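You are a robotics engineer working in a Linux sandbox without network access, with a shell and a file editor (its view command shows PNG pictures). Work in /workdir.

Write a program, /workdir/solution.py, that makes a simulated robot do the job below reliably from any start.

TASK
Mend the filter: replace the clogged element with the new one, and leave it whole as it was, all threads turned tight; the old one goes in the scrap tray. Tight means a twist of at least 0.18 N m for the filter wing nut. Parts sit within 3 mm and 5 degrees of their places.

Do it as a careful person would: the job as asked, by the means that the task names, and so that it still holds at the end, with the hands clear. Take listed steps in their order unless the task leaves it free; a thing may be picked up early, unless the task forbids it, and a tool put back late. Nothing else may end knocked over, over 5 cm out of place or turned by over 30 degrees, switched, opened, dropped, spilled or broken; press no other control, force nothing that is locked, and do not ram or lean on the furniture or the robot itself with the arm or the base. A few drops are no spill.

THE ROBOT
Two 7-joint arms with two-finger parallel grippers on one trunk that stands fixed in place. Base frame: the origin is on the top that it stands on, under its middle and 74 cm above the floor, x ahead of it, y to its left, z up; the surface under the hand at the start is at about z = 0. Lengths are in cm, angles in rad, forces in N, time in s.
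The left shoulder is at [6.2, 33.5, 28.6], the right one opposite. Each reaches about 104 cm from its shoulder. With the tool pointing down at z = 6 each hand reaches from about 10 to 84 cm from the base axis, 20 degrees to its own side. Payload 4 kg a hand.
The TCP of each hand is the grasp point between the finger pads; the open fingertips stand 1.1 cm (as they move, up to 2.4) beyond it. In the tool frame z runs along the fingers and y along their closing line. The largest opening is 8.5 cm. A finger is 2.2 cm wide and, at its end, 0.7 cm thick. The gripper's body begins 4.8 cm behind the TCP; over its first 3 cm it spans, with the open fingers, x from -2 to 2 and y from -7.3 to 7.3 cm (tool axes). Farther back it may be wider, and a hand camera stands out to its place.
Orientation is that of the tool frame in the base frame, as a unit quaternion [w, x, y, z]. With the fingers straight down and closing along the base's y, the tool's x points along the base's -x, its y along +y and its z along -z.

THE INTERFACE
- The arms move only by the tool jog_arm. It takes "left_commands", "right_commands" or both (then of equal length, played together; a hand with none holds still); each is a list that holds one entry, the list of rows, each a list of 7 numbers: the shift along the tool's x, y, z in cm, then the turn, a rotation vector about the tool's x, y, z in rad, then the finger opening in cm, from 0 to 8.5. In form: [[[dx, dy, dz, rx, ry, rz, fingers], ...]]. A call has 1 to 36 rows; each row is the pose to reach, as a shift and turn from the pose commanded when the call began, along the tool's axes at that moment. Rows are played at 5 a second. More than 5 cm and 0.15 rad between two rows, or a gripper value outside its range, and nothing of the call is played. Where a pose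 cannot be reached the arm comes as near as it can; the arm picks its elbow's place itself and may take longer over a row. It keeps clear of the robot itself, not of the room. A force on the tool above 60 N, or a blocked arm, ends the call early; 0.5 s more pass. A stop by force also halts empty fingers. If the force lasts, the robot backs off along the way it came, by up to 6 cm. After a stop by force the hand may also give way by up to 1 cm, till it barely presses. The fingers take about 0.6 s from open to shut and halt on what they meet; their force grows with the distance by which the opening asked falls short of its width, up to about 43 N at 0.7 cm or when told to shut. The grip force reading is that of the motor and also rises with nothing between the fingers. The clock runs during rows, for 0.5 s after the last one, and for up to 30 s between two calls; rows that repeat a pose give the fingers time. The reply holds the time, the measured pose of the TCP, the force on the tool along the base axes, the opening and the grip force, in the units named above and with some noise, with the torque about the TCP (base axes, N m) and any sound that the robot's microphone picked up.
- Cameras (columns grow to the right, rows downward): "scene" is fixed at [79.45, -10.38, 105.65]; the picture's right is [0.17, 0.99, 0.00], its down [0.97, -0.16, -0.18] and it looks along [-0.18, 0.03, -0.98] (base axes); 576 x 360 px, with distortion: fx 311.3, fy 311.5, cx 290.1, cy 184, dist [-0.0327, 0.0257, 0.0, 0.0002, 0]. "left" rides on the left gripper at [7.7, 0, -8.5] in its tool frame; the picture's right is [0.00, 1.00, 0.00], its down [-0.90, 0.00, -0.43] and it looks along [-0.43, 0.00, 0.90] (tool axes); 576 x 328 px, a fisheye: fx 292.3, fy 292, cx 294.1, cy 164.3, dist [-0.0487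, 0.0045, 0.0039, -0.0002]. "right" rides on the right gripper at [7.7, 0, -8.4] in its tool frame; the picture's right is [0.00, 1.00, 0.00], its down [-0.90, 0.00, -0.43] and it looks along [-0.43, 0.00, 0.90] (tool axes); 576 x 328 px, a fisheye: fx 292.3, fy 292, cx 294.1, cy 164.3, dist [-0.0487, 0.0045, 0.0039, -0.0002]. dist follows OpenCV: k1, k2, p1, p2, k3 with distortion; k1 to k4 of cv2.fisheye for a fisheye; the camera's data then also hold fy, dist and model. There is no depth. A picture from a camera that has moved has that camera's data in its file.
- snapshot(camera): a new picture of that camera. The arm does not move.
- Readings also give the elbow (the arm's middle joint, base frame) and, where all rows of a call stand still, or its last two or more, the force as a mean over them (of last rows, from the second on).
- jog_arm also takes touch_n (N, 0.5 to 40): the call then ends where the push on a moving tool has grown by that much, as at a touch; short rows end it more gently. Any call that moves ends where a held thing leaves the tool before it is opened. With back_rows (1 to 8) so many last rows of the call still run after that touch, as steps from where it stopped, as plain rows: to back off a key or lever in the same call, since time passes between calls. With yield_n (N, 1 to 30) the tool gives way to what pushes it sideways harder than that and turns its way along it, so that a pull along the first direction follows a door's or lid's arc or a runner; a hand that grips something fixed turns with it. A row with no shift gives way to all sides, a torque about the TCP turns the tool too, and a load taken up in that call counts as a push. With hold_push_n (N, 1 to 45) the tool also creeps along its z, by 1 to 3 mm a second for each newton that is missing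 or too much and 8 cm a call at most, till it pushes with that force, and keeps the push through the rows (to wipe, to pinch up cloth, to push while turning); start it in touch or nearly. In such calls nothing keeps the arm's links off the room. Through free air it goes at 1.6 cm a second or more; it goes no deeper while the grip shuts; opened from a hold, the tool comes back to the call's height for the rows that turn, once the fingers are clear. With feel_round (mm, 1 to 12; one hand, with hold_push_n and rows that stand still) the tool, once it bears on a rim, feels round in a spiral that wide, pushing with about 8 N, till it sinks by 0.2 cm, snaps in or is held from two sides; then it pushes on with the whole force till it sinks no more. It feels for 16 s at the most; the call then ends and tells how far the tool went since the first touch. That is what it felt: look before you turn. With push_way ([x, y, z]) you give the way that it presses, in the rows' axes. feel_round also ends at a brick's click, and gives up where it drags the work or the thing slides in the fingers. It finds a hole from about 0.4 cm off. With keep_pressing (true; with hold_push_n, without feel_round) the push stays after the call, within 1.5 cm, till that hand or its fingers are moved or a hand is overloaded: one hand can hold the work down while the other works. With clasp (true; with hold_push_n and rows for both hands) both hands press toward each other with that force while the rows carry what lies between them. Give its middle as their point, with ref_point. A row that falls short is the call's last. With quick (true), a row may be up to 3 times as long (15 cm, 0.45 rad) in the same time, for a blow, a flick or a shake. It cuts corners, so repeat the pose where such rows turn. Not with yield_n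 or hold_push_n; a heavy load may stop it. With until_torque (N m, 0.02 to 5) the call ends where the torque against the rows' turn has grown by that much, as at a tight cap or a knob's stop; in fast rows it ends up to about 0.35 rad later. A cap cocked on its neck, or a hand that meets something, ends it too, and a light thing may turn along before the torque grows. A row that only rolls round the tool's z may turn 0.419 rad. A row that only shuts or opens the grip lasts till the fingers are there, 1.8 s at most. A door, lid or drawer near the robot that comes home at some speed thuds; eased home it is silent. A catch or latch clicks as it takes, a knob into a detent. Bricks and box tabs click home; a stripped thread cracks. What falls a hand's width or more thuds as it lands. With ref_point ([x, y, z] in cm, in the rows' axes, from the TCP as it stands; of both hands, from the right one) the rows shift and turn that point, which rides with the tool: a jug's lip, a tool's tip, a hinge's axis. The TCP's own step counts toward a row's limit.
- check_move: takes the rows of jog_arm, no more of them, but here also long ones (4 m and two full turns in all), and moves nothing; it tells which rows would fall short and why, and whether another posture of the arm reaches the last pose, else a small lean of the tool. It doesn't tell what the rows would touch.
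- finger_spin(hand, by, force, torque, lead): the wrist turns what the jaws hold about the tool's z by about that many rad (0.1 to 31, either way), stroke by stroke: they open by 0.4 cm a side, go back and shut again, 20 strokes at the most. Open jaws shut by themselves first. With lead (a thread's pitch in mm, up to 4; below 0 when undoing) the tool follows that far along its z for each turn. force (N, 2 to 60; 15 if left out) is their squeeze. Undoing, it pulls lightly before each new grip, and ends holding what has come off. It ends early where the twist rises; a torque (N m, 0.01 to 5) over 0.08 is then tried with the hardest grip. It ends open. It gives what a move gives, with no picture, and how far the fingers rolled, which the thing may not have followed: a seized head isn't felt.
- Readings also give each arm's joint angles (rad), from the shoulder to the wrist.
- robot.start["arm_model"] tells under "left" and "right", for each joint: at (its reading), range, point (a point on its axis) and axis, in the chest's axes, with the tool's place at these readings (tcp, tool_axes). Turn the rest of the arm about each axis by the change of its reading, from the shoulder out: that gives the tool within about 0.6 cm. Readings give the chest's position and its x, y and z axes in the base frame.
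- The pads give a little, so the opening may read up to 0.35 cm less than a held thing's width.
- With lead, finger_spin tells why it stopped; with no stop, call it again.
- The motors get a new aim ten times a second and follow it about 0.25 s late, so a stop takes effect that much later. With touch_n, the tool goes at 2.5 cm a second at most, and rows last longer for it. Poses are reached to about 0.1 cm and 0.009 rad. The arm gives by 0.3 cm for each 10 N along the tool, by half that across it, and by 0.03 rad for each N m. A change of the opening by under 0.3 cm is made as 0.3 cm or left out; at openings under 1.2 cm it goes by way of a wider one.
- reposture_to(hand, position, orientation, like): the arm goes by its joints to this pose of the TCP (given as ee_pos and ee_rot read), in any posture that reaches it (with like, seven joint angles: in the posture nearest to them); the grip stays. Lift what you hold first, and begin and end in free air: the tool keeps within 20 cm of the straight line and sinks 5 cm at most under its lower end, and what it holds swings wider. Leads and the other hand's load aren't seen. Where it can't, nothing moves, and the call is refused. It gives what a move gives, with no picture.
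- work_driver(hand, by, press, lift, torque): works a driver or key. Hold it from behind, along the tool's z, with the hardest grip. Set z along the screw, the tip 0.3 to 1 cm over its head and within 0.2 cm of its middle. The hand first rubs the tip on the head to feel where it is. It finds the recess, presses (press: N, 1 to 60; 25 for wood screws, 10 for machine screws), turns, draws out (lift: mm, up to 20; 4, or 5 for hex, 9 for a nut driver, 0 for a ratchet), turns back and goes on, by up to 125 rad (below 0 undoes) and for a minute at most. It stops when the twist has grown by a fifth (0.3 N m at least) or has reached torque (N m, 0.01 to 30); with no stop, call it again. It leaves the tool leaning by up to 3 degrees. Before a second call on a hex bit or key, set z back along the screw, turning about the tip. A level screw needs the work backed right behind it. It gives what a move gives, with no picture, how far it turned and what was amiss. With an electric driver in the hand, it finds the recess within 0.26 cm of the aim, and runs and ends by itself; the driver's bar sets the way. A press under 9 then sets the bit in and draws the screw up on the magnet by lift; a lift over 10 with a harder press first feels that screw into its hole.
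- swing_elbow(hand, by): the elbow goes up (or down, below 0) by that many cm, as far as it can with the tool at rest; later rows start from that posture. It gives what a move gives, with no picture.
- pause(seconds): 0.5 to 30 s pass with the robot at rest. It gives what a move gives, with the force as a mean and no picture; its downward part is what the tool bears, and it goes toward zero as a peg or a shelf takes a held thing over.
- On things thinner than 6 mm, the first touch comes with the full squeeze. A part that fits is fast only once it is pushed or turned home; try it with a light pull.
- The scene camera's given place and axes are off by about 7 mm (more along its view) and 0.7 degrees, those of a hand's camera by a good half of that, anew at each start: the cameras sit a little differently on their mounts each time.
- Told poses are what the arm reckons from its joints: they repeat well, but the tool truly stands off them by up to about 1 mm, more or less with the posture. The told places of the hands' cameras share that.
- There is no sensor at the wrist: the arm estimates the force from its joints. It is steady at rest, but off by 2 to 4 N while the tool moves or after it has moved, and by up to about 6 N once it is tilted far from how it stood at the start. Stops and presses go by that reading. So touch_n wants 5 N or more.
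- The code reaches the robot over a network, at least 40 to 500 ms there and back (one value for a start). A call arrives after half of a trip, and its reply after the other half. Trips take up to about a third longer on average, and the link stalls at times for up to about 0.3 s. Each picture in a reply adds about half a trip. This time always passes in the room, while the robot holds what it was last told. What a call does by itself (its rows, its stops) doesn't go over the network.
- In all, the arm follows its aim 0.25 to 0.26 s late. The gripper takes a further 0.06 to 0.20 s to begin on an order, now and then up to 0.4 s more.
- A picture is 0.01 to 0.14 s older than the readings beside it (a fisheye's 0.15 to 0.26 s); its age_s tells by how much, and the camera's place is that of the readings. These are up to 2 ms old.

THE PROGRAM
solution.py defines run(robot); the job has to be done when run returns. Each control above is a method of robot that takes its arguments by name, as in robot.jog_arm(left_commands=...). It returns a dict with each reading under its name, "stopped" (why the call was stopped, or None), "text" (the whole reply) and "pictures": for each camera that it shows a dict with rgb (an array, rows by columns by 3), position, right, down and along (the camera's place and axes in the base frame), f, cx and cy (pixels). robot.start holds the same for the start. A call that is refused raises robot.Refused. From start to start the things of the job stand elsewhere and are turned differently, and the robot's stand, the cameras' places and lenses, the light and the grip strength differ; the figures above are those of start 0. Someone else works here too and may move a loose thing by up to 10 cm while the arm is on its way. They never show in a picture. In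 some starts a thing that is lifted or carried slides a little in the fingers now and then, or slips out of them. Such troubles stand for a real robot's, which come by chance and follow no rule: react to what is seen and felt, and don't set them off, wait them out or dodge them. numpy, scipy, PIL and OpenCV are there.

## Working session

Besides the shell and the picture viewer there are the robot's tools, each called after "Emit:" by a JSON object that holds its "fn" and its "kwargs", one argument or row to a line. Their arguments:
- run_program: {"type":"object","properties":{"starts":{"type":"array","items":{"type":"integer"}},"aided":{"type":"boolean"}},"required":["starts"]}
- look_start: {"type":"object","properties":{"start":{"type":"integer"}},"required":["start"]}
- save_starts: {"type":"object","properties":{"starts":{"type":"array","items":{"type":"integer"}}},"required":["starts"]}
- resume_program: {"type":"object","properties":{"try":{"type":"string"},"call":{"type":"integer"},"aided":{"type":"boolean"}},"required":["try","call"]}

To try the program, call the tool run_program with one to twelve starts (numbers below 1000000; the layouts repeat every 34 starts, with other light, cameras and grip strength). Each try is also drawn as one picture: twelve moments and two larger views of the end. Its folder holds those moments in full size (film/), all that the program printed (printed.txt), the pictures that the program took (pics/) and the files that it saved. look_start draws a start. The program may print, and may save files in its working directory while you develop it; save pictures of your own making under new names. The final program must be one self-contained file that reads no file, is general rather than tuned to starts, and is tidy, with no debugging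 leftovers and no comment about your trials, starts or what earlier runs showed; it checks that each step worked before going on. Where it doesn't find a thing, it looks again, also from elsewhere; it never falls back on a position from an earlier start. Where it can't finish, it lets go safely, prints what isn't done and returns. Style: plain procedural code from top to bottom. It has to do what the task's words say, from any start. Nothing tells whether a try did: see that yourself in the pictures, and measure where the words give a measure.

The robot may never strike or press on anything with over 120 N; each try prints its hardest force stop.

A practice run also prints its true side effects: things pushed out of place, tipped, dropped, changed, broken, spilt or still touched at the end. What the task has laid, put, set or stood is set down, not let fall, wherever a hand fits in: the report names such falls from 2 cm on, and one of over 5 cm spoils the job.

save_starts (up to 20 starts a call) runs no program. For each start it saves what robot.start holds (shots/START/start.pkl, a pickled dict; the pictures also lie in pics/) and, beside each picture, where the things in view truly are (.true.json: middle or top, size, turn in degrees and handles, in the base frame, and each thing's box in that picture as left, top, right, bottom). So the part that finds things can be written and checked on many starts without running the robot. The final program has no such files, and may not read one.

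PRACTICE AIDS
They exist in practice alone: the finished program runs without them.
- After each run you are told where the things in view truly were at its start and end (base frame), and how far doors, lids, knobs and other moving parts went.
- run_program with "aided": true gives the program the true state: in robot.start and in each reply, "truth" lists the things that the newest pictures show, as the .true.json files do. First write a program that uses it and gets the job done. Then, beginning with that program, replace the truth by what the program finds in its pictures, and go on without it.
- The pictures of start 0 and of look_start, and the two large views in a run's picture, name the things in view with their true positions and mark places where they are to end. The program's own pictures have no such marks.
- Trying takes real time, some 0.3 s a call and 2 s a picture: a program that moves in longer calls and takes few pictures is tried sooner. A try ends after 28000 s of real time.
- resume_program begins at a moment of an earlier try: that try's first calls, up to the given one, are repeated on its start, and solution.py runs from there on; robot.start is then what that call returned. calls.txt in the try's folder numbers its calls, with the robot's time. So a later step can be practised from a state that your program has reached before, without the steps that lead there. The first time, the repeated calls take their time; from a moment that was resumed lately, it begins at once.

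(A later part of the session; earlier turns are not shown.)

```bash
cd /workdir; sed -n 420,820p dev/core.py
```

```text
def easy_yaw(hand, xy):
    """The yaw that leaves the wrist in the middle of its range."""
    return np.arctan2(xy[1] - shoulder[hand][1], xy[0] - shoulder[hand][0]) + np.pi


def within_reach(hand, tcp, yaw, lean):
    """The nearest TCP at the same height that the arm reaches with some room to spare."""
    wrist = tcp - WRIST * pose(yaw, lean).apply(UP) - shoulder[hand]
    out = np.hypot(*wrist[:2])
    near, far = np.sqrt(np.clip(np.square([27, 71.5]) - wrist[2] ** 2, 20 ** 2, 69.5 ** 2))
    return tcp + at_height(wrist * (np.clip(out, near, far) / out - 1), 0)


def strain(hand, tcp, yaw, lean):
    """How near the wrist's joints come to their limits, and the upper arm to the leaflet; over 1 is too near."""
    if distance(within_reach(hand, tcp, yaw, lean), tcp) > 0.01:
        return np.inf
    x, y, z = pose(yaw, lean).as_matrix().T
    wrist = tcp - WRIST * z - shoulder[hand]
    span = np.linalg.norm(wrist)
    side = np.cross(UP, wrist) / np.hypot(*wrist[:2])
    drop = np.arccos((FOREARM ** 2 + span ** 2 - UPPER_ARM ** 2) / (2 * FOREARM * span))
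    forearm = Rot.from_rotvec(side * drop).apply(wrist / span)
    swivel = np.arctan2(z @ side, z @ np.cross(side, forearm))
    spin = np.arctan2(forearm @ y, forearm @ x)
    bend = np.arccos(forearm @ z)
    elbow_rise = max(wrist[2] - FOREARM * forearm[2], 1)
    most_spin = 2.7 if hand == 'left' and spin < 0 else 2.3     # more lowers the elbow, which only the left side has room for
    return max(abs(swivel) / 2, abs(spin) / most_spin, bend / 1.9, 0.25 / bend, 11 / elbow_rise)


def eased(hand, tcp, yaw, lean):
    """A pose at the same height that the arm takes with ease: drawn in, and leaning less if need be."""
    for share in np.linspace(1, 0, 6):
        goal = within_reach(hand, tcp, yaw, share * lean), yaw, share * lean
        if strain(hand, *goal) < 1:
            break
    return goal


def clearance(part, tcp, yaw, lean, gap):
    """The least distance between the hand at this pose and everything but the part."""
    balls = hand_balls(gap)
    points = tcp + pose(yaw, lean).apply(balls[:, :3])
    xy, z, stud, axes = points[:, :2], points[:, 2], site['stud'], site['board'][1]
    blocks = [(distance(xy, stud) - 0.5, STUD_TOP), (distance(xy, stud) - BOWL_RADIUS, BOWL_TOP),
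              (-inside(xy, stud, axes, PORTS_SIZE), PORTS_TOP), (-inside(xy, stud, axes, PLATE_SIZE), PLATE_TOP),
              (abs(inside(xy, *site['tray'], TRAY_SIZE) - 0.3) - 0.3, TRAY_RIM),
              (0.9 * site['clutter'].query(xy - np.outer(z * LEAFLET_SLANT, axes[1]))[0] - 0.7, LEAFLET_TOP),
              (np.where(np.arange(len(z)) < 10, np.inf, 0), BOARD_TOP)]
    for _, _, hull in other_pieces(part):
        blocks.append((distance(xy, hull.mean(0)) - distance(hull, hull.mean(0)).max(), hull[:, 2].max()))
    return min((np.hypot(np.maximum(beside, 0), np.maximum(z - top, 0)) - balls[:, 3]).min() for beside, top in blocks)


def ways_to_grip(part, place, easy):
    """Each as (place, yaw, lean, width, the lean to set it down with, its tilt then, how awkward it is).

    A toppled part is righted by changing the lean; where there is no room for that, it is only laid elsewhere.
    """
    spec, tilt, heading = PARTS[part], place['tilt'], place['heading']
    if not tilt:
        yaws = [(easy + 0.4 * i, 0) for i in range(-6, 7)]
        if part == 'wing nut':
            yaws = [(heading + flip + off, abs(off) - FLAT) for flip in (0, np.pi) for off in (-FLAT, -0.8, 0.8)]
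        leans = [0] if on_stud(place) else [0, 0.15, 0.3, 0.45, 0.6, -0.3]
        return [(place, yaw, lean, spec['width'], lean, 0, abs(lean) + off) for yaw, off in yaws for lean in leans]
    ways = [(place, heading + side * np.pi / 2, 0, spec['length'], 0, tilt, tilt + 0.1) for side in (-1, 1)]
    ends = [place] if part in ('wing nut', 'canister') else [place, dict(place, heading=heading + np.pi)]
    leans = [0] if part == 'wing nut' else [0, -0.4, -0.7, 0.4, 0.8]
    for end, way, lean, rest in product(ends, (1, -1), leans, spec['tilts']):
        down = np.clip(lean + way * (tilt - rest), -0.75, 1.15)
        remains = tilt - way * (down - lean)
        if rest <= tilt and remains < rest + 0.45:
            ways.append((end, end['heading'] + np.pi * (way > 0), lean, spec['span'], down, rest, remains + abs(lean) / 9))
    return ways


def grip_point(part, place, yaw, lean, width):
    """The TCP that keeps the fingertips off the floor and the palm off the part; None if none does."""
    spec, turn = PARTS[part], pose(yaw, lean)
    above_middle = 0.1 * spec['height'] if place['tilt'] else spec['pinch'] - spec['height'] / 2
    pinch = middle(part, place) + above_middle * attitude(place)[:, 2]
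    lowest = place['floor'] + (-0.1 if place['tilt'] else 0.1) + FINGER_HALF_WIDTH * abs(np.sin(lean))
    x, _, z = turn.inv().apply(outline(part, place) - pinch).T
    for_palm = -z[abs(x) < 2.5].min(initial=0) - PALM
    depth = max(0.3 if place['tilt'] else spec['depth'], fingertip(width) + (lowest - pinch[2]) / np.cos(lean), for_palm)
    return pinch - depth * turn.apply(UP) if width < 8 and for_palm < 1 else None


def hold_from(part, plan):
    """The plan, and with it where the part's middle and its and the fingers' outer points will be in the tool frame."""
    back = pose(plan['yaw'], plan['lean']).inv()
    tips = [[side * FINGER_HALF_WIDTH, 0, fingertip(plan['width'])] for side in (-1, 1)]
    return dict(plan, part=part, exact=False, middle=back.apply(middle(part, plan['place']) - plan['tcp']),
                points=np.vstack([back.apply(outline(part, plan['place']) - plan['tcp']), tips]))


def landing(hold, xy, floor, yaw):
    """The TCP at which a held part stands at xy on that floor."""
    turn = pose(yaw, hold['down'])
    return at_height(xy - turn.apply(hold['middle'])[:2], floor - turn.apply(hold['points'])[:, 2].min())


def free_spot(hold):
    """A roomy spot on the board for a held part, best in the left hand's reach, and a yaw to set it down with."""
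    part, hand, (centre, axes) = hold['part'], hold['hand'], site['board']
    spots = centre + np.array(list(product(range(-31, 32), range(-12, 13)))) @ axes
    spots = spots[inside(spots, centre, axes, BOARD_SIZE) > PARTS[part]['radius'] + 0.5]
    room = [-inside(spots, site['stud'], axes, PLATE_SIZE), -inside(spots, *site['tray'], TRAY_SIZE) - 1]
    room += [distance(spots, where[other]['xy']) - PARTS[other]['radius'] for other in where if other != part]
    room = np.min(room + [distance(spots, xy) - 3 for xy in blocked], 0) - PARTS[part]['radius']
    merit = np.minimum(room, 6) - 0.03 * distance(spots, site['stud']) + 0.02 * behind_board(spots)
    merit += 0.7 * (distance(spots, shoulder['right']) > 64)    # leaves room where both hands reach
    merit += 10 * (abs(distance(spots, shoulder['left']) - 48) < 17)
    merit -= 5 * (inside(spots, centre, axes, BOARD_SIZE) < 5.5)
    turns = np.array([0, 0.8, -0.8, 1, -1, 1.2, -1.2, 1.45, -1.45, 1.7, -1.7])
    if hold['rest']:    # a part that stays lying is turned the way that it is best stood up from
        turns = turns[np.argsort(-np.cos(hold['place']['heading'] - hold['yaw'] + turns - 2.6))]
    for xy in [spots[i] for i in np.argsort(-merit) if room[i] > 1]:
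        for yaw in easy_yaw(hand, xy) + turns:
            goal = landing(hold, xy, BOARD_TOP, yaw), yaw, hold['down']
            if strain(hand, *goal) < 0.97 and clearance(part, *goal, hold['gap']) > 0.5:
                return xy, yaw
    return None


def plan_grip(part, place):
    """The best grip: with room round the hand, the wrist at ease, and upright and left-handed if it can be."""
    level = 5 + (STUD_TOP if on_stud(place) else outline(part, place)[:, 2].max())
    plans = []
    for hand in ['left'] if on_stud(place) else PARKING:
        easy = easy_yaw(hand, place['xy'])
        for end, yaw, lean, width, down, rest, awkward in ways_to_grip(part, place, easy):
            yaw, gap = easy + wrap(yaw - easy), min(8.5, width + 2) if place['tilt'] else PARTS[part]['opening']
            tcp = grip_point(part, end, yaw, lean, width)
            if tcp is None:
                continue
            effort = max(strain(hand, tcp, yaw, lean), strain(hand, at_height(tcp, level), yaw, lean))
            room = 1 if on_stud(place) else clearance(part, tcp, yaw, lean, gap)
            if effort < 1 and room > -1.5:
                cost = effort + 0.1 * abs(yaw - easy) + 3 * awkward + 0.7 * (hand == 'right')
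                cost += max(-1, -room, -4 * room)
                cost += 2 * sum(np.all(abs(np.r_[tcp, yaw, lean] - other) < [1, 1, 1, 0.3, 0.1]) for other in failed)
                plans.append(dict(cost=cost, hand=hand, place=end, tcp=tcp, level=level, yaw=yaw, lean=lean,
                                  gap=gap, width=width, down=down, rest=rest))
    holds = (hold_from(part, plan) for plan in sorted(plans, key=lambda plan: plan['cost']))
    return next((hold for hold in holds if not place['tilt'] or free_spot(hold)), None)


# ---------------------------------------------------------------- moving

def stance(hand):
    """The commanded position, yaw and lean; like the wrist, the yaw counts on past a half turn."""
    position, turn = aim[hand]
    across = turn.apply([0, 1, 0])
    rough = easy_yaw(hand, position) + now[hand + '_joint angles'][6] * (1 if hand == 'right' else -1)
    yaw = rough + wrap(np.arctan2(-across[0], across[1]) - rough)
    return position, yaw, (pose(yaw, 0).inv() * turn).as_rotvec()[1]


def check_hold():
    """Notice a part that has left the fingers; near the stud it may have dropped onto it."""
    if held and now[held['hand'] + '_finger_gap'] < held['width'] - 0.7:
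        part, tcp = held['part'], measured(held['hand'])[0]
        opening[held['hand']] = held['gap']
        where[part] = stud_place(part)
        if distance(tcp, site['stud']) > 7:
            where[part].update(xy=tcp[:2], lost=True)
        held.clear()
        raise Trouble(f'the {part} slipped out of the fingers')


def play(robot, hand, rows, **limits):
    """Play rows of shifts and turns; True if one of the limits, such as touch_n, stopped them."""
    rows = np.c_[rows, np.full(len(rows), opening[hand])]
    now.update(robot.jog_arm(**{hand + '_commands': [rows.tolist()]}, **limits))
    position, turn = aim[hand]
    position, turn = position + turn.apply(rows[-1, :3]), turn * Rot.from_rotvec(rows[-1, 3:6])
    shift, twist = measured(hand)[0] - position, (turn.inv() * measured(hand)[1]).as_rotvec()
    astray = bool(now['stopped']) or np.linalg.norm(shift) > 0.8 or np.linalg.norm(twist) > 0.08
    share = 1 if astray or 'hold_push_n' in limits else 0 if limits else 0.3
    aim[hand] = position + share * shift, turn * Rot.from_rotvec(share * twist)
    check_hold()
    if astray and not limits:
        raise Trouble(f'the {hand} hand did not get where it was sent')
    return astray


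def shares(count):
    """Fractions of a way in so many rows, and a row of rest at its end."""
    return np.minimum(np.arange(1, count + 2) / count, 1)


def move(robot, hand, goal, yaw=None, lean=None, step=2, **limits):
    """Go straight to a pose, by that step a row; True if one of the limits stopped the hand."""
    start, *angles = stance(hand)
    turn = np.zeros(2) if yaw is None else np.subtract([yaw, lean], angles)
    count = int(max(np.linalg.norm(goal - start) / step, np.linalg.norm(turn) / 0.11)) + 1
    way = [(start + (goal - start) * u, pose(*(angles + turn * u))) for u in shares(count)]
    for stretch in np.array_split(np.arange(len(way)), 1 + len(way) // 26):
        position, back = aim[hand][0], aim[hand][1].inv()
        rows = [[*back.apply(way[i][0] - position), *(back * way[i][1]).as_rotvec()] for i in stretch]
        if play(robot, hand, rows, **limits):
            return True
    return False


def fingers(robot, hand, gap):
    opening[hand] = gap
    now.update(robot.jog_arm(**{hand + '_commands': [[[0, 0, 0, 0, 0, 0, gap]] * 2]}))
    if now['stopped']:
        aim[hand] = measured(hand)
    return now[hand + '_finger_gap']


def rise(robot, hand, z, **limits):
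    """Go up to that height, as straight as the arm can; True if one of the limits stopped the hand."""
    tcp, yaw, lean = stance(hand)
    return z > tcp[2] + 0.2 and move(robot, hand, *eased(hand, at_height(tcp, z), yaw, lean), step=1.5, **limits)


def safe_level(hand, new_lean=0):
    """The TCP's height at which the hand, and what it holds, pass over the filter at any lean on the way."""
    balls, leans = hand_balls(8.5), (stance(hand)[2], 0, new_lean)
    if hand == held.get('hand'):
        balls = np.vstack([balls, np.c_[held['points'], np.full(len(held['points']), 0.3)]])
    return FILTER_TOP + 1 - min((pose(0, lean).apply(balls[:, :3])[:, 2] - balls[:, 3]).min()
                                for lean in np.linspace(min(leans), max(leans), 7))


def travel(robot, hand, goal, yaw, lean):
    """Go to a pose in free air: up, across without much lean, and down, unless it is close by."""
    start, yaw_before, lean_before = stance(hand)
    if distance(start, goal) > 1.5 or abs(yaw - yaw_before) + abs(lean - lean_before) > 0.3:
        level = max(start[2], goal[2], safe_level(hand, lean))
        rise(robot, hand, level)
        for xy, *angles in ((start, yaw_before, lean_before), (goal, yaw, lean)):
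            if abs(angles[1]) > 0.35:
                move(robot, hand, *eased(hand, at_height(xy, level), angles[0], 0))
        move(robot, hand, *eased(hand, at_height(goal, level), yaw, lean))
    move(robot, hand, goal, yaw, lean)


def descend(robot, hand, tcp, beyond=0):
    """Go down to tcp, or that far beyond it, by touch; tells how far above it the hand stopped."""
    height = measured(hand)[0][2] - tcp[2]
    for _ in range(6):
        if height > 1.5:
            touched = move(robot, hand, tcp + 1.2 * UP, step=0.5, touch_n=8)
        else:
            touched = move(robot, hand, tcp - beyond * UP, step=0.12, touch_n=6)
        before, height = height, measured(hand)[0][2] - tcp[2]
        if height < 0.2 or (touched and before - height < 0.15):
            break
    return height


def park(robot, hand):
    """Take the hand out to its side, and bring the arm into its usual posture."""
    goal = PARKING[hand]
    if distance(aim[hand][0], goal) < 2:
        return
    yaw = easy_yaw(hand, goal)
    try:
        travel(robot, hand, goal, yaw, 0)
    except Trouble:
        rise(robot, hand, goal[2], touch_n=15)
    if distance(aim[hand][0], goal) > 2 or np.abs(now[hand + '_joint angles'])[[2, 4]].max() > 0.8:
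        usual = [(yaw - np.pi) * (1 if hand == 'right' else -1), 0.2, 0, 1.5, 0, 1.45, 0]
        now.update(robot.reposture_to(hand=hand, position=goal.tolist(), like=usual,
                                      orientation=np.roll(pose(yaw, 0).as_quat(), 1).tolist()))
        aim[hand] = measured(hand)


def make_way_for(robot, hand):
    park(robot, 'right' if hand == 'left' else 'left')


def look_down(robot, xy, z=26):
    """A picture from above xy, by the left hand unless the right one is much nearer."""
    hand = 'left' if distance(xy, shoulder['left']) < max(68, distance(xy, shoulder['right'])) else 'right'
    make_way_for(robot, hand)
    yaw, opening[hand] = easy_yaw(hand, xy), 8.5
    travel(robot, hand, within_reach(hand, at_height(xy, z), yaw, 0.3), yaw, 0.3)
    return look(robot, hand)


def look_over_all(robot):
    """A picture from the scene camera, with both hands out of the way."""
    for hand in PARKING:
        park(robot, hand)
    return look(robot, 'scene')


# ---------------------------------------------------------------- finding things

def lay_out(pics):
    """Note roughly where the filter, the board and the tray are; False unless the pictures show all three."""
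    grid = level_grid((50, 0), SEAT + 5, 70, 0.75)
    fits = [fit_part(pic, 'canister', xy, SEAT) for pic in pics for xy in blobs(pic, 'canister', grid, True)]
    canister = max(fits, key=lambda fit: fit['score'], default=dict(score=0))
    if canister['score'] < 0.36:
        return False
    centre, axes, board_score = fit_rectangle(pics, 'green', -1, BOARD_TOP, BOARD_SIZE, canister['xy'], 8)
    *tray, tray_score = fit_rectangle(pics, 'red', 1, 3, TRAY_SIZE, centre, 35)
    axes = axes * np.sign((tray[0] - canister['xy']) @ axes[1])
    site.update(stud=canister['xy'], board=(centre, axes), tray=tuple(tray))
    return board_score > 0.35 and tray_score > 0.45


def note_clutter(pic):
    """Note where the picture shows no bare table behind the board; the leaflet stands there."""
    grid = level_grid(site['board'][0], 0, 70, 1)
    covered = cv2.medianBlur(sample(pic, ['green'], grid), 3) < 0.5
    site['clutter'] = KDTree(grid[covered & (behind_board(grid[..., :2]) > 3), :2])


def calibrate(robot, hand):
    """Look at the nut's hub from several sides; this corrects the hand's camera and gives the stud's place."""
    make_way_for(robot, hand)
    opening[hand], easy, sightings = NUT['opening'], easy_yaw(hand, site['stud']), []
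    travel(robot, hand, within_reach(hand, at_height(site['stud'], 30), easy, 0), easy, 0)
    top = CANISTER_TOP + NUT['face'][0]
    hub = at_height(fit_part(look(robot, hand), 'canister', site['stud'], SEAT)['xy'], top)

    def errors(guess):
        pixels = [project(dict(pic, fix=guess[:6]), guess[6:]) - pixel for pic, pixel in sightings]
        return np.r_[np.ravel(pixels) / 0.4, guess[:3] / 0.25, guess[3:6] / 0.005, (guess[8] - top) / 0.03]

    for z, turn in ((27, 0), (27, 1.5), (21, 1.5), (21, 0), (21, -1.5), (27, -1.5)):
        move(robot, hand, at_height(hub, z), easy + turn, 0)
        pic = look(robot, hand)
        centre = face_centre(pic, 'wing nut', hub, CANISTER_TOP, 1.8)
        if centre is not None:
            sightings.append((pic, project(pic, centre)))
            fit = least_squares(errors, np.r_[mount[hand], hub], loss='soft_l1')
            mount[hand], hub = fit.x[:6], fit.x[6:]
    if not sightings or (np.hypot(*fit.fun[:-7].reshape(-1, 2).T) < 5).sum() < 5:
        mount[hand] = np.zeros(6)
        raise Trouble(f'the {hand} camera did not get a steady view of the wing nut')
    return hub[:2]


def search(robot, part, misses=()):
    """Look for a lost part: round its last place, then all over the board, then from the scene camera."""
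    last, (centre, axes) = where[part]['xy'], site['board']
    views = [centre + np.array([along, back]) @ axes for along in range(-36, 37, 12) for back in (-16, -2, 12)]
    for xy in [last] + sorted(views, key=lambda view: distance(view, last)):
        place = spot(look_down(robot, xy), part, xy, 16, misses)
        if place['score'] > 0.3:
            return place
    place = spot(look_over_all(robot), part, centre, 60, misses)
    if place['score'] < 0.3:
        raise Trouble(f'the {part} is nowhere to be seen')
    return place


def refresh(robot):
    """See from the scene camera whether somebody has moved one of the big loose parts."""
    pic = look(robot, 'scene')
    for part in ('canister', 'new element'):
        if part != held.get('part') and not on_stud(where[part]):
            place = spot(pic, part, where[part]['xy'], 13)
            if place['score'] > 0.4 and distance(place['xy'], where[part]['xy']) > 2.5:
                where[part] = place


def find_tray(robot):
    """Note where the tray is now."""
    last = site['tray'][0]
    for view in (last, (last + site['stud']) / 2, None):
        pic = look_over_all(robot) if view is None else look_down(robot, view)
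        *tray, score = fit_rectangle([pic], 'red', 1, 3, TRAY_SIZE, last, 13)
        if score > 0.4:
            site['tray'] = tuple(tray)
            return
    raise Trouble('the scrap tray is not to be seen')


def hover(robot, plan, level, lean):
    """Bring the open hand over the part that it is to grip."""
    hand = plan['hand']
    make_way_for(robot, hand)
    opening[hand] = plan['gap']
    travel(robot, hand, *eased(hand, at_height(plan['tcp'], level), plan['yaw'], lean))


def close_look(robot, part, place):
    """The part's exact place, from just above where it is thought to be; None if it isn't there."""
    plan = plan_grip(part, place)
    if plan is None:
        return None
    level = max(plan['level'], place['floor'] + PARTS[part]['height'] + 5, (FILTER_TOP + 4) * (plan['lean'] < 0))
    hover(robot, plan, level, max(plan['lean'], 0))
    pic = look(robot, plan['hand'])
    if on_stud(place):
        return dict(place, heading=fit_part(pic, part, place['xy'], place['floor'], slack=6)['heading'])
    seen = spot(pic, part, place['xy'], PARTS[part]['radius'] + 2)
```

```bash
cd /workdir; sed -n 820,1200p dev/core.py
```

```text
    seen = spot(pic, part, place['xy'], PARTS[part]['radius'] + 2)
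    return seen if seen['score'] > 0.28 or (seen['score'] > 0.2 and alike(seen, place)) else None


def alike(place, other):
    return distance(place['xy'], other['xy']) < 1.2 and place['tilt'] == other['tilt']


def locate(robot, part):
    """Look closely at the part; if it isn't as expected, look once more and go by the better view."""
    seen = close_look(robot, part, where[part])
    if seen and not alike(seen, where[part]):
        where[part] = seen
        again = close_look(robot, part, seen)
        if not again or alike(again, seen) or again['score'] > seen['score']:
            return again
    return seen


# ---------------------------------------------------------------- taking and setting down

def centre_grip(robot, part):
    """Shift the left hand's grip till the standing part is in the middle of it; False if that fails."""
    spec = PARTS[part]
    for _ in range(3):
        pic, tcp = look(robot, 'left'), measured('left')[0]
        centre = face_centre(pic, part, tcp, tcp[2] - spec['pinch'] - spec['depth'], 0.7)
        if centre is None:
            return False
        if distance(centre, tcp) < (0.1 if part == 'wing nut' else 0.18):
            return True
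        fingers(robot, 'left', spec['opening'])
        move(robot, 'left', at_height(centre, tcp[2]), step=0.3)
        fingers(robot, 'left', 0)
    return False


def grip(robot, part, place):
    """Grip the part and lift it a little; False if the fingers don't meet what they should."""
    plan = plan_grip(part, place)
    if plan is None:
        return False
    hand = plan['hand']
    hover(robot, plan, plan['level'], plan['lean'])
    over = aim[hand][0]
    if descend(robot, hand, plan['tcp']) < 1.5 and abs(fingers(robot, hand, 0) - plan['width']) < 0.45:
        plain = hand == 'left' and plan['lean'] == 0 and not place['tilt']
        held.update(plan, exact=plain and (part in ('spring', 'old element') or on_stud(place) or centre_grip(robot, part)))
        tcp = aim[hand][0]
        if not rise(robot, hand, tcp[2] + 2.5, touch_n=15):
            return True
        held.clear()
        descend(robot, hand, tcp)
    failed.append(np.r_[plan['tcp'], plan['yaw'], plan['lean']])
    fingers(robot, hand, plan['gap'])
    move(robot, hand, over, step=1)
    return False


def take(robot, part):
    """Get the part into a hand, wherever it is now."""
    misses = []
    while not held:
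        if len(misses) > 6:
            raise Trouble(f'the {part} could not be picked up')
        if where[part].get('lost'):
            where[part] = search(robot, part, misses)
        seen = locate(robot, part)
        if not (seen and grip(robot, part, seen)):
            misses.append(where[part]['xy'])
            where[part] = dict(where[part], lost=True)


def lower(robot, xy, floor, yaw):
    """Carry the held part over xy and lower it by touch; False if it meets something too early.

    A part that touches early by the same amount twice running has slid down in the fingers.
    """
    hand, tcp = held['hand'], landing(held, xy, floor, yaw)
    free = STUD_TOP + 1 if distance(xy, site['stud']) < 1 else floor + 3.5
    travel(robot, hand, tcp + (free - floor) * UP, yaw, held['down'])
    early = descend(robot, hand, tcp, 1)
    if early > 0.9 and abs(early - held.get('early', 0)) > 0.4:
        held['early'] = early
        return False
    heading = held['place']['heading'] + yaw - held['yaw']
    where[held['part']] = dict(xy=xy, floor=floor, heading=heading, tilt=held['rest'])
    return True


def release(robot):
    hand, gap = held['hand'], held['gap']
    held.clear()
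    fingers(robot, hand, gap)
    rise(robot, hand, safe_level(hand))


def set_aside(robot, part):
    """Stand the part on a free spot of the board."""
    take(robot, part)
    refresh(robot)
    xy, yaw = free_spot(held) or (None, None)
    if xy is None:
        raise Trouble(f'there is no room for the {part}')
    if not lower(robot, xy, BOARD_TOP, yaw):
        blocked.append(xy)
        raise Trouble(f'something is in the way of the {part}')
    release(robot)


def put_back(robot):
    """Set the held part down just where and how it was taken."""
    held.update(down=held['lean'], rest=held['place']['tilt'])
    lower(robot, held['place']['xy'], held['place']['floor'], held['yaw'])
    release(robot)


def take_exactly(robot, part):
    """Get the part upright and centred into the left hand, by way of the board if need be."""
    for _ in range(6):
        take(robot, part)
        if held['exact']:
            return
        set_aside(robot, part)
    raise Trouble(f'the {part} does not sit well in the fingers')


# ---------------------------------------------------------------- the wing nut

def roll(robot, by, step=0.35, **limits):
    """Turn the left hand anticlockwise about the stud; with the fingers shut it follows the thread."""
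    climb = by * LEAD * (opening['left'] == 0)
    return play(robot, 'left', np.outer(shares(int(abs(by) / step) + 1), [0, 0, -climb, 0, 0, -by]), **limits)


def nut_tcp(foot):
    return at_height(site['stud'], foot + NUT['pinch'] + NUT['depth'])


def shut_on_nut(robot):
    if abs(fingers(robot, 'left', 0) - NUT['width']) > 0.45:
        raise Trouble('the fingers did not meet the hub of the wing nut')


def grip_nut(robot, way):
    """Grip the nut on the stud so that the fingers bear on its wings; way is 1 to undo it, -1 to tighten it."""
    make_way_for(robot, 'left')
    opening['left'], easy = NUT['opening'], easy_yaw('left', site['stud'])
    travel(robot, 'left', at_height(site['stud'], 22), easy, 0)
    heading = fit_part(look(robot, 'left'), 'wing nut', site['stud'], CANISTER_TOP, slack=8)['heading']
    start = easy - 0.4 * way
    move(robot, 'left', at_height(site['stud'], 22), start + wrap(heading + way * FLAT - start, np.pi), 0)
    if descend(robot, 'left', nut_tcp(CANISTER_TOP + 0.05)) > 0.5:
        raise Trouble('the fingers did not get round the wing nut')
    shut_on_nut(robot)


def regrip_nut(robot, way, foot):
    """Let go of the nut, go back by half a turn and grip it again."""
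    fingers(robot, 'left', NUT['opening'])
    roll(robot, -way * np.pi)
    move(robot, 'left', nut_tcp(foot))
    shut_on_nut(robot)


def nut_comes_off(robot):
    """Try the nut with a light pull; if the thread holds it, go back to where the pull began."""
    tcp, z = aim['left'][0], measured('left')[0][2]
    move(robot, 'left', tcp + 0.6 * UP, step=0.15, touch_n=10)
    if measured('left')[0][2] > z + 0.3:
        return True
    move(robot, 'left', tcp, step=0.3)
    return False


def twist(robot):
    """The mean twist against tightening that the left hand bears at rest."""
    readings = [robot.pause(seconds=0.5) for _ in range(3)]
    now.update(readings[-1])
    return np.mean([reading['left_torque'][2] for reading in readings])


# ---------------------------------------------------------------- the steps of the job

def survey(robot):
    """Find the filter, the board, the tray and the new element, and correct the cameras."""
    pics, views = [look_over_all(robot)], [(48, 25), (48, 0), (48, -30)]
    while not lay_out(pics):
        if not views:
            raise Trouble('the filter, its board and the tray are not all to be seen')
        pics.append(look_down(robot, views.pop(0), 36))
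    if distance(site['stud'], shoulder['right']) < 64:
        calibrate(robot, 'right')
    shift = calibrate(robot, 'left') - site['stud']
    site['stud'] = site['stud'] + shift
    site.update({name: (site[name][0] + shift, site[name][1]) for name in ('board', 'tray')})
    mount['scene'][:3] += at_height(shift, 0) @ camera_frame(pics[0])[1]
    scene = dict(pics[0], fix=mount['scene'])
    scene.update(colour_layers(scene))
    note_clutter(scene)
    where.update({part: stud_place(part) for part in PARTS if part != 'new element'})
    where['new element'] = {'xy': site['stud'], **spot(scene, 'new element', site['stud'], 45)}
    if where['new element']['score'] < 0.3:
        where['new element'] = search(robot, 'new element')


def bring_near(robot, part):
    """Move the part into the left hand's upright reach, if it is beyond that."""
    if held or where[part].get('lost') or distance(where[part]['xy'], shoulder['left']) > 65.5:
        set_aside(robot, part)


def undo_nut(robot):
    """Unscrew the nut by half turns till it comes off in the fingers."""
    grip_nut(robot, 1)
    end, turned = easy_yaw('left', site['stud']) + np.pi / 2, 0
    while turned < 18 * np.pi:
        by = end - stance('left')[1]
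        roll(robot, by)
        turned += by
        if turned > 8 * np.pi and nut_comes_off(robot):
            place = dict(stud_place('wing nut'), heading=end - FLAT)
            held.update(hold_from('wing nut', dict(hand='left', place=place, tcp=nut_tcp(place['floor']), yaw=end,
                                                   lean=0, gap=NUT['opening'], width=NUT['width'], down=0, rest=0)))
            return
        regrip_nut(robot, 1, min(CANISTER_TOP + turned * LEAD, NUT['seat']))
    raise Trouble('the wing nut does not come off')


def scrap(robot, part):
    """Stand the part in the tray, and see that it is there."""
    if not held:
        find_tray(robot)
    take_exactly(robot, part)
    yaw = easy_yaw('left', site['tray'][0])
    centre = within_reach('left', landing(held, site['tray'][0], TRAY_FLOOR, yaw), yaw, 0)[:2]
    if not lower(robot, centre, TRAY_FLOOR, yaw):
        raise Trouble(f'the {part} does not go down into the tray')
    release(robot)
    find_tray(robot)
    if inside(centre, *site['tray'], TRAY_SIZE) < 3:
        raise Trouble(f'the {part} is not in the tray')


def refit(robot, part):
    """Lower the part over the stud onto its seat, and see that it sits there."""
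    take_exactly(robot, part)
    stud, seat = site['stud'], PARTS[part]['seat']
    if not lower(robot, stud, seat, easy_yaw('left', stud)):
        raise Trouble(f'the {part} does not go down to its seat')
    release(robot)
    if 'face' in PARTS[part]:
        centre = face_centre(look(robot, 'left'), part, stud, seat, 0.6)
        if centre is None or distance(centre, stud) > 0.3:
            raise Trouble(f'the {part} does not sit on its seat')


def start_nut(robot):
    """Set the nut on the stud and turn it under a light push till the thread holds it."""
    take_exactly(robot, 'wing nut')
    yaw = easy_yaw('left', site['stud']) + np.pi / 2
    for attempt in range(12):
        offset = 0.07 * np.sqrt(attempt) * np.array([np.cos(2.4 * attempt), np.sin(2.4 * attempt)])
        if not lower(robot, site['stud'] + offset, NUT['seat'], yaw):
            break
        roll(robot, -np.pi, 0.2, hold_push_n=4)
        if not nut_comes_off(robot):
            site['stud'] = site['stud'] + offset
            release(robot)
            return
    raise Trouble('the thread does not take the wing nut')


def tighten_nut(robot):
    """Run the nut down by half turns, then go on in small steps till the twist is there."""
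    grip_nut(robot, -1)
    end, turned, near = easy_yaw('left', site['stud']) - np.pi / 2, 0, False
    idle = twist(robot)
    while turned < 14 * np.pi:
        if stance('left')[1] < end + 0.05:
            regrip_nut(robot, -1, CANISTER_TOP + 0.1)
        yaw = stance('left')[1]
        near = near or turned > 9 * np.pi - 0.01
        by = 0.1 if near else min(yaw - end, 9 * np.pi - turned)
        near = roll(robot, -by, until_torque=0.6) or near
        turned += max(yaw - stance('left')[1], 0.05)
        if near and now['left_torque'][2] - idle > TIGHT:
            loaded = twist(robot)
            fingers(robot, 'left', NUT['opening'])
            idle = twist(robot)
            if loaded - idle > TIGHT - 0.1:
                break
            shut_on_nut(robot)
    else:
        raise Trouble('the wing nut does not get tight')
    rise(robot, 'left', 22)
    hub = face_centre(look(robot, 'left'), 'wing nut', site['stud'], CANISTER_TOP, 0.8)
    if hub is not None and distance(hub, site['stud']) > 0.35:
        raise Trouble('the wing nut is tight but stands too high')
    print(f'The wing nut is tight at about {loaded - idle:.2f} N m.')


def back_off(robot):
    """After a trouble: a held part is lifted and will be gripped anew; an empty hand opens and parks."""
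    for hand in PARKING:
        if hand == held.get('hand'):
            held['exact'] = False
            rise(robot, hand, safe_level(hand))
        elif distance(aim[hand][0], PARKING[hand]) > 2:
            fingers(robot, hand, max(opening[hand], NUT['opening']))
            rise(robot, hand, safe_level(hand))
            park(robot, hand)


def insist(robot, attempts, step, *parts):
    """Do a step, and begin it again after each trouble; False if it never works."""
    for attempt in range(attempts):
        try:
            if attempt:
                back_off(robot)
            step(robot, *parts)
            return True
        except (Trouble, robot.Refused) as trouble:
            print(f'Trouble: {trouble}.')
    return False


def run(robot):
    now.update(robot.start)
    for hand in PARKING:
        shoulder[hand] = np.add(now['arm_model'][hand]['point'][1], now['chest position'])
        aim[hand], opening[hand] = measured(hand), 8.5
    mount.update({camera: np.zeros(6) for camera in ('scene', 'left', 'right')})

    steps = [('find the filter', survey),
             ('bring the new element within reach', bring_near, 'new element'),
             ('undo the wing nut', undo_nut),
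             ('set the wing nut aside', set_aside, 'wing nut'),
             ('set the canister aside', set_aside, 'canister'),
             ('set the spring aside', set_aside, 'spring'),
             ('put the old element in the tray', scrap, 'old element'),
             ('fit the new element', refit, 'new element'),
             ('refit the spring', refit, 'spring'),
             ('refit the canister', refit, 'canister'),
             ('start the wing nut on its thread', start_nut),
             ('tighten the wing nut', tighten_nut)]
    while steps and insist(robot, 6, *steps[0][1:]):
        print('Done:', steps.pop(0)[0])
    for what, *_ in steps:
        print('Not done:', what)
    if held:
        insist(robot, 1, set_aside, held['part'])
    if held:
        insist(robot, 1, put_back)
    insist(robot, 2, back_off)
```

```bash
cd /workdir; ls dev; cat dev/t_chain.py; cat dev/faults.py; awk 'length>120 {print FILENAME": "FNR": "length}' dev/core.py; nproc
```

```text
a.png
aided1.py
aided2.py
all.py
bench.py
bench2.py
cam.py
core.py
core_a.py
core_b.py
core_half.py
core_v1.py
core_v2.py
core_v3.py
core_v4.py
core_v5.py
core_v6.py
e1.py
e2.py
e3.py
e4.py
e5.py
e6.py
e7.py
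e8.py
e9.py
faults.py
find.py
harness.py
lib0.py
logs.py
mkcases.py
mkresume.py
mont.py
off.py
ring.py
sc0.png
sc1.png
sc2.png
show.sh
slides.py
t_can.py
t_cast.py
t_chain.py
t_clutter.py
t_col.py
t_hue.py
t_nat.py
t_nut.py
t_nut2.py
t_one.py
t_plan.py
t_room.py
t_slips.py
t_spot.py
t_up.py
t_up2.py
tab.py
tab.txt
import sys; sys.path.insert(0,'dev')
from off import *
import collections
shoulder.update(left=np.array([6.2,33.5,28.6]),right=np.array([6.2,-33.5,28.6]))
rng=np.random.default_rng(0); out=collections.Counter(); t0=time.time()
parts=sys.argv[2].split(',')
for k in range(int(sys.argv[1])):
    st=k%34; set_site(st); where.clear(); held.clear()
    c,ax=site['board']; part=parts[rng.integers(len(parts))]
    others={'wing nut':[['new element'],[]],'canister':[['new element','wing nut'],['wing nut']],'spring':[['new element','wing nut','canister']],'new element':[['wing nut','canister','spring'],[]],'old element':[['new element','wing nut','canister','spring']]}[part]
    for o in PARTS:
        if o not in (part,'new element'): where[o]=stud_place(o)
    for o in others[rng.integers(len(others))]:
        pl=dict(xy=site['stud'],floor=1.5,heading=0,tilt=0); p=dict(hand='left',place=pl,tcp=at_height(pl['xy'],1.5+PARTS[o]['pinch']+PARTS[o]['depth']),yaw=0,lean=0,down=0,rest=0,gap=PARTS[o]['opening'],width=1)
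        xy,_=free_spot(hold_from(o,p)); where[o]=dict(pl,xy=xy)
    while True:
        xy=c+rng.uniform(-1,1,2)*[33,14]@ax
        if inside(xy,site['stud'],ax,PLATE_SIZE)<-PARTS[part]['radius'] and abs(inside(xy,*site['tray'],TRAY_SIZE))>PARTS[part]['radius'] and all(distance(xy,w['xy'])>PARTS[part]['radius']+PARTS[o]['radius'] for o,w in where.items()) and distance(xy,site['stud'])<22: break
    place=dict(xy=xy,floor=float(floor_at(part,xy)),tilt=PARTS[part]['tilts'][rng.integers(1,len(PARTS[part]['tilts']))],heading=rng.uniform(0,6.28)); hist=''
    for n in range(6):
        where[part]=place; h=plan_grip(part,place)
        if h is None: hist+=' NOPLAN'; break
        if h['hand']=='left' and h['lean']==0 and not place['tilt']: break
        xy,yaw=free_spot(h); hist+=' %s%.1f'%(h['hand'][0],h['rest'])
        place=dict(xy=xy,floor=1.5,tilt=h['rest'],heading=h['place']['heading']+yaw-h['yaw'])
    else: hist+=' LOOP'
    if 'O' in hist: print(st,part,hist,place['xy'],(place['xy']-site['stud'])@ax.T)
    out[part,n if 'O' not in hist else hist[-4:]]+=1
print(sorted(out.items(),key=str),time.time()-t0)
import zlib
RNG = []; PLAN = {}; COUNT = [0]
core_travel = travel
def travel(robot, hand, goal, yaw, lean):
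    if not RNG:
        RNG.append(np.random.default_rng(zlib.crc32(robot.start['pictures']['scene']['rgb'].tobytes())))
        for k in RNG[0].choice(np.arange(11), NFAULT, replace=False): PLAN[int(k)] = RNG[0].choice(MODES)
    if held and held['hand'] == hand and held['down'] == held['lean']:
        mode = globals().get('FORCED', {}).pop(held['part'], None) or PLAN.pop(COUNT[0], None); COUNT[0] += 1
        if mode:
            rng = RNG[0]; start, y0, l0 = stance(hand); level = max(start[2], goal[2], safe_level(hand))
            u = rng.uniform(0, 1); part = held['part']
            if mode == 'near':
                d = rng.uniform(0.5, 8.5); D = max(distance(start, goal), 1)
                u = min(d / D, 1) if distance(start, site['stud']) < 1 else max(1 - d / D, 0) if distance(goal, site['stud']) < 1 else u
                rise(robot, hand, level); move(robot, hand, within_reach(hand, at_height(start + u * (goal - start), level), y0, l0), y0 + u * (yaw - y0), l0)
                u = distance(aim[hand][0], site['stud'])
            elif mode == 'slip':
                if rng.uniform() < 0.3: rise(robot, hand, start[2] + u * (level - start[2]))
                else:
                    rise(robot, hand, level); move(robot, hand, within_reach(hand, at_height(start + u * (goal - start), level), y0, l0), y0 + u * (yaw - y0), l0)
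            else:
                xy, _ = free_spot(held); xy = xy + 0.5 * (site['board'][0] + 20 * np.sign((xy - site['stud']) @ site['board'][1][0]) * site['board'][1][0] * [1, 1] - xy) * (inside(xy, *site['tray'], TRAY_SIZE) < -12)
                g = at_height(xy, 1.5 + (7.5 if part != 'canister' else 11.5)); l = -0.95 if part in ('wing nut', 'spring') else -0.85
                for _ in range(60):
                    y = easy_yaw(hand, xy) + rng.uniform(-2.4, 2.4)
                    if strain(hand, g, y, l) < 1 and clearance(part, g, y, l, 8.5) > 0.5: break
                core_travel(robot, hand, *eased(hand, g, y, l))
            log('FAULT', mode, part, 'u', u, aim[hand][0]); builtins.print('FAULT', mode, part)
            keep = dict(held); held.clear(); fingers(robot, hand, min(8.5, keep['width'] + 2.5)); rise(robot, hand, aim[hand][0][2] + 5); fingers(robot, hand, 0); held.update(keep)
            robot.pause(seconds=2); robot.snapshot(camera='scene'); t = TRUE[TNAME[part]]; log('FELL', part, t['centre'], t['tilt'], 'rel', (t['centre'][:2] - site['stud']) @ site['board'][1].T)
            check_hold()
    core_travel(robot, hand, goal, yaw, lean)
dev/core.py: 132: 124
dev/core.py: 227: 124
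dev/core.py: 449: 126
dev/core.py: 496: 123
dev/core.py: 508: 121
dev/core.py: 867: 124
2
```

```bash
cd /workdir; cat dev/harness.py; cat dev/show.sh; cat dev/logs.py; ls runs | tail -30
```

```text
# ======== dev harness
import builtins, pickle, traceback
OUT, LOG, TRUE = [], [], {}
FAULTS = {}
TNAME = {'wing nut': 'filter wing nut', 'canister': 'filter canister', 'spring': 'filter spring', 'old element': 'clogged element', 'new element': 'new element'}
def fmt(v):
    if isinstance(v, dict): return '{' + ' '.join(f'{k}={fmt(x)}' for k, x in v.items() if k not in ('points', 'place', 'middle')) + '}' if 'rgb' not in v else 'pic'
    if isinstance(v, (list, tuple, np.ndarray)): return '(' + ' '.join(fmt(x) for x in v) + ')'
    if isinstance(v, (float, np.floating)): return '%.2f' % v
    return str(v)
def log(*a): OUT.append('%6.1f ' % now.get('clock', 0) + ' '.join(fmt(x) for x in a))
def print(*a):
    log('PRINT', *a)
    if not str(a[0]).startswith('Done'): builtins.print(*a)
class Proxy:
    def __init__(s, r): s.r = r; s.start = r.start; s.Refused = r.Refused
    def __getattr__(s, name):
        def call(**kw):
            r = getattr(s.r, name)(**kw)
            for t in r.get('truth') or []:
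                if 'centre' in t: TRUE[t['name']] = t
            if name == 'snapshot':
                r = {**now, **r}; cam = kw['camera']; h = cam if cam != 'scene' else 'left'
                pic = dict(r['pictures'][cam]); pic['rgb'] = cv2.imencode('.png', pic['rgb'])[1]; pic['fix'] = mount[cam].copy()
                tag = '/'.join(f.name for f in traceback.extract_stack()[:-2] if f.filename == traceback.extract_stack()[-1].filename and f.name not in ('run', 'wrapped', 'insist'))
                LOG.append(dict(tag=tag, cam=cam, pic=pic, truth=r.get('truth'), tcp=r[h + '_ee_pos'], rot=r[h + '_ee_rot'], gap=r[h + '_finger_gap'], t=r['clock'],
                                site=pickle.loads(pickle.dumps(site)), where=pickle.loads(pickle.dumps(where))))
                log('  pic', len(LOG) - 1, cam, tag, r[h + '_ee_pos'], 'q', r[h + '_joint angles'])
            elif name != 'pause':
                extra = [l for l in r['text'].split('\n') if not l.startswith(('left_', 'right_', 'chest', 'clock')) and 'joints allow' not in l]
                if name != 'jog_arm' or extra:
                    h = 'right' if 'right_commands' in kw or kw.get('hand') == 'right' else 'left'
                    log('  !!', name, h, [e[:150] for e in extra], r.get(h + '_ee_pos'), 'F', r.get(h + '_wrist_force'), 'q', r.get(h + '_joint angles'))
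            return r
        return call
def spy(name):
    f = globals()[name]
    def wrapped(*a, **k):
        r = f(*a, **k)
        t = [TRUE.get(TNAME[x]) for x in a if isinstance(x, str) and x in TNAME]
        log(name, [x for x in a if not isinstance(x, Proxy)][:4] if name != 'lay_out' else site, '->', r, *(['TRUE', t[0]['centre'], np.radians(t[0]['yaw']), t[0]['tilt']] if t and t[0] else []))
        return r
    globals()[name] = wrapped
for n in ('lay_out', 'calibrate', 'spot', 'face_centre', 'plan_grip', 'free_spot', 'descend', 'nut_comes_off', 'twist', 'grip', 'fingers'): spy(n)
core_run = run
def run(robot):
    try: core_run(Proxy(robot))
    except Exception: log(traceback.format_exc()); builtins.print(traceback.format_exc()[-600:])
    finally:
        log('END', site, mount)
        open('out.txt', 'w').write('\n'.join(OUT)); pickle.dump(LOG, open('log.pkl', 'wb'))
#!/bin/bash
# show.sh RUN FROM TO
awk -v a=$2 -v b=$3 '{t=$1+0} t>=a && t<=b' runs/$1/out.txt | grep -v "face_centre\|free_spot" | sed 's/ edges=[-0-9.]*//g; s/level=[0-9.]* //; s/ part=.*exact=False//; s/the force on the tool changed.*far along as[^)]*)/touch)/; s/set_aside\///; s/take_exactly\///' | cut -c1-${4:-230} | uniq
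import pickle,cv2,numpy as np
def load(run):
    L=pickle.load(open(f'runs/{run}/log.pkl','rb'))
    for l in L:
        l['pic']['rgb']=cv2.imdecode(l['pic']['rgb'],1); l['run']=run
    return L
def mont(ims,cols,out,labels=None):
    h=max(i.shape[0] for i in ims);w=max(i.shape[1] for i in ims)
    W=np.zeros((h*((len(ims)+cols-1)//cols),w*cols,3),np.uint8)
    for k,i in enumerate(ims):
        i=np.ascontiguousarray(i if i.ndim==3 else np.dstack([i]*3)).astype(np.uint8)
        if labels: cv2.putText(i,str(labels[k]),(2,11),0,0.38,(0,255,255),1)
        W[h*(k//cols):h*(k//cols)+i.shape[0],w*(k%cols):w*(k%cols)+i.shape[1]]=i
    cv2.imwrite(out,W[...,::-1])
029_start1039
029_start1040
029_start1041
029_start1042
029_start1043
030_start1044
030_start1045
030_start1046
030_start1047
030_start1048
030_start1049
030_start1050
030_start1051
030_start1052
030_start1053
030_start2081
030_start2128
031_start1049
032_start3400
032_start3401
032_start3402
032_start3403
032_start3404
032_start3405
032_start3407
032_start3409
032_start3413
032_start3414
032_start3420
032_start3424
```

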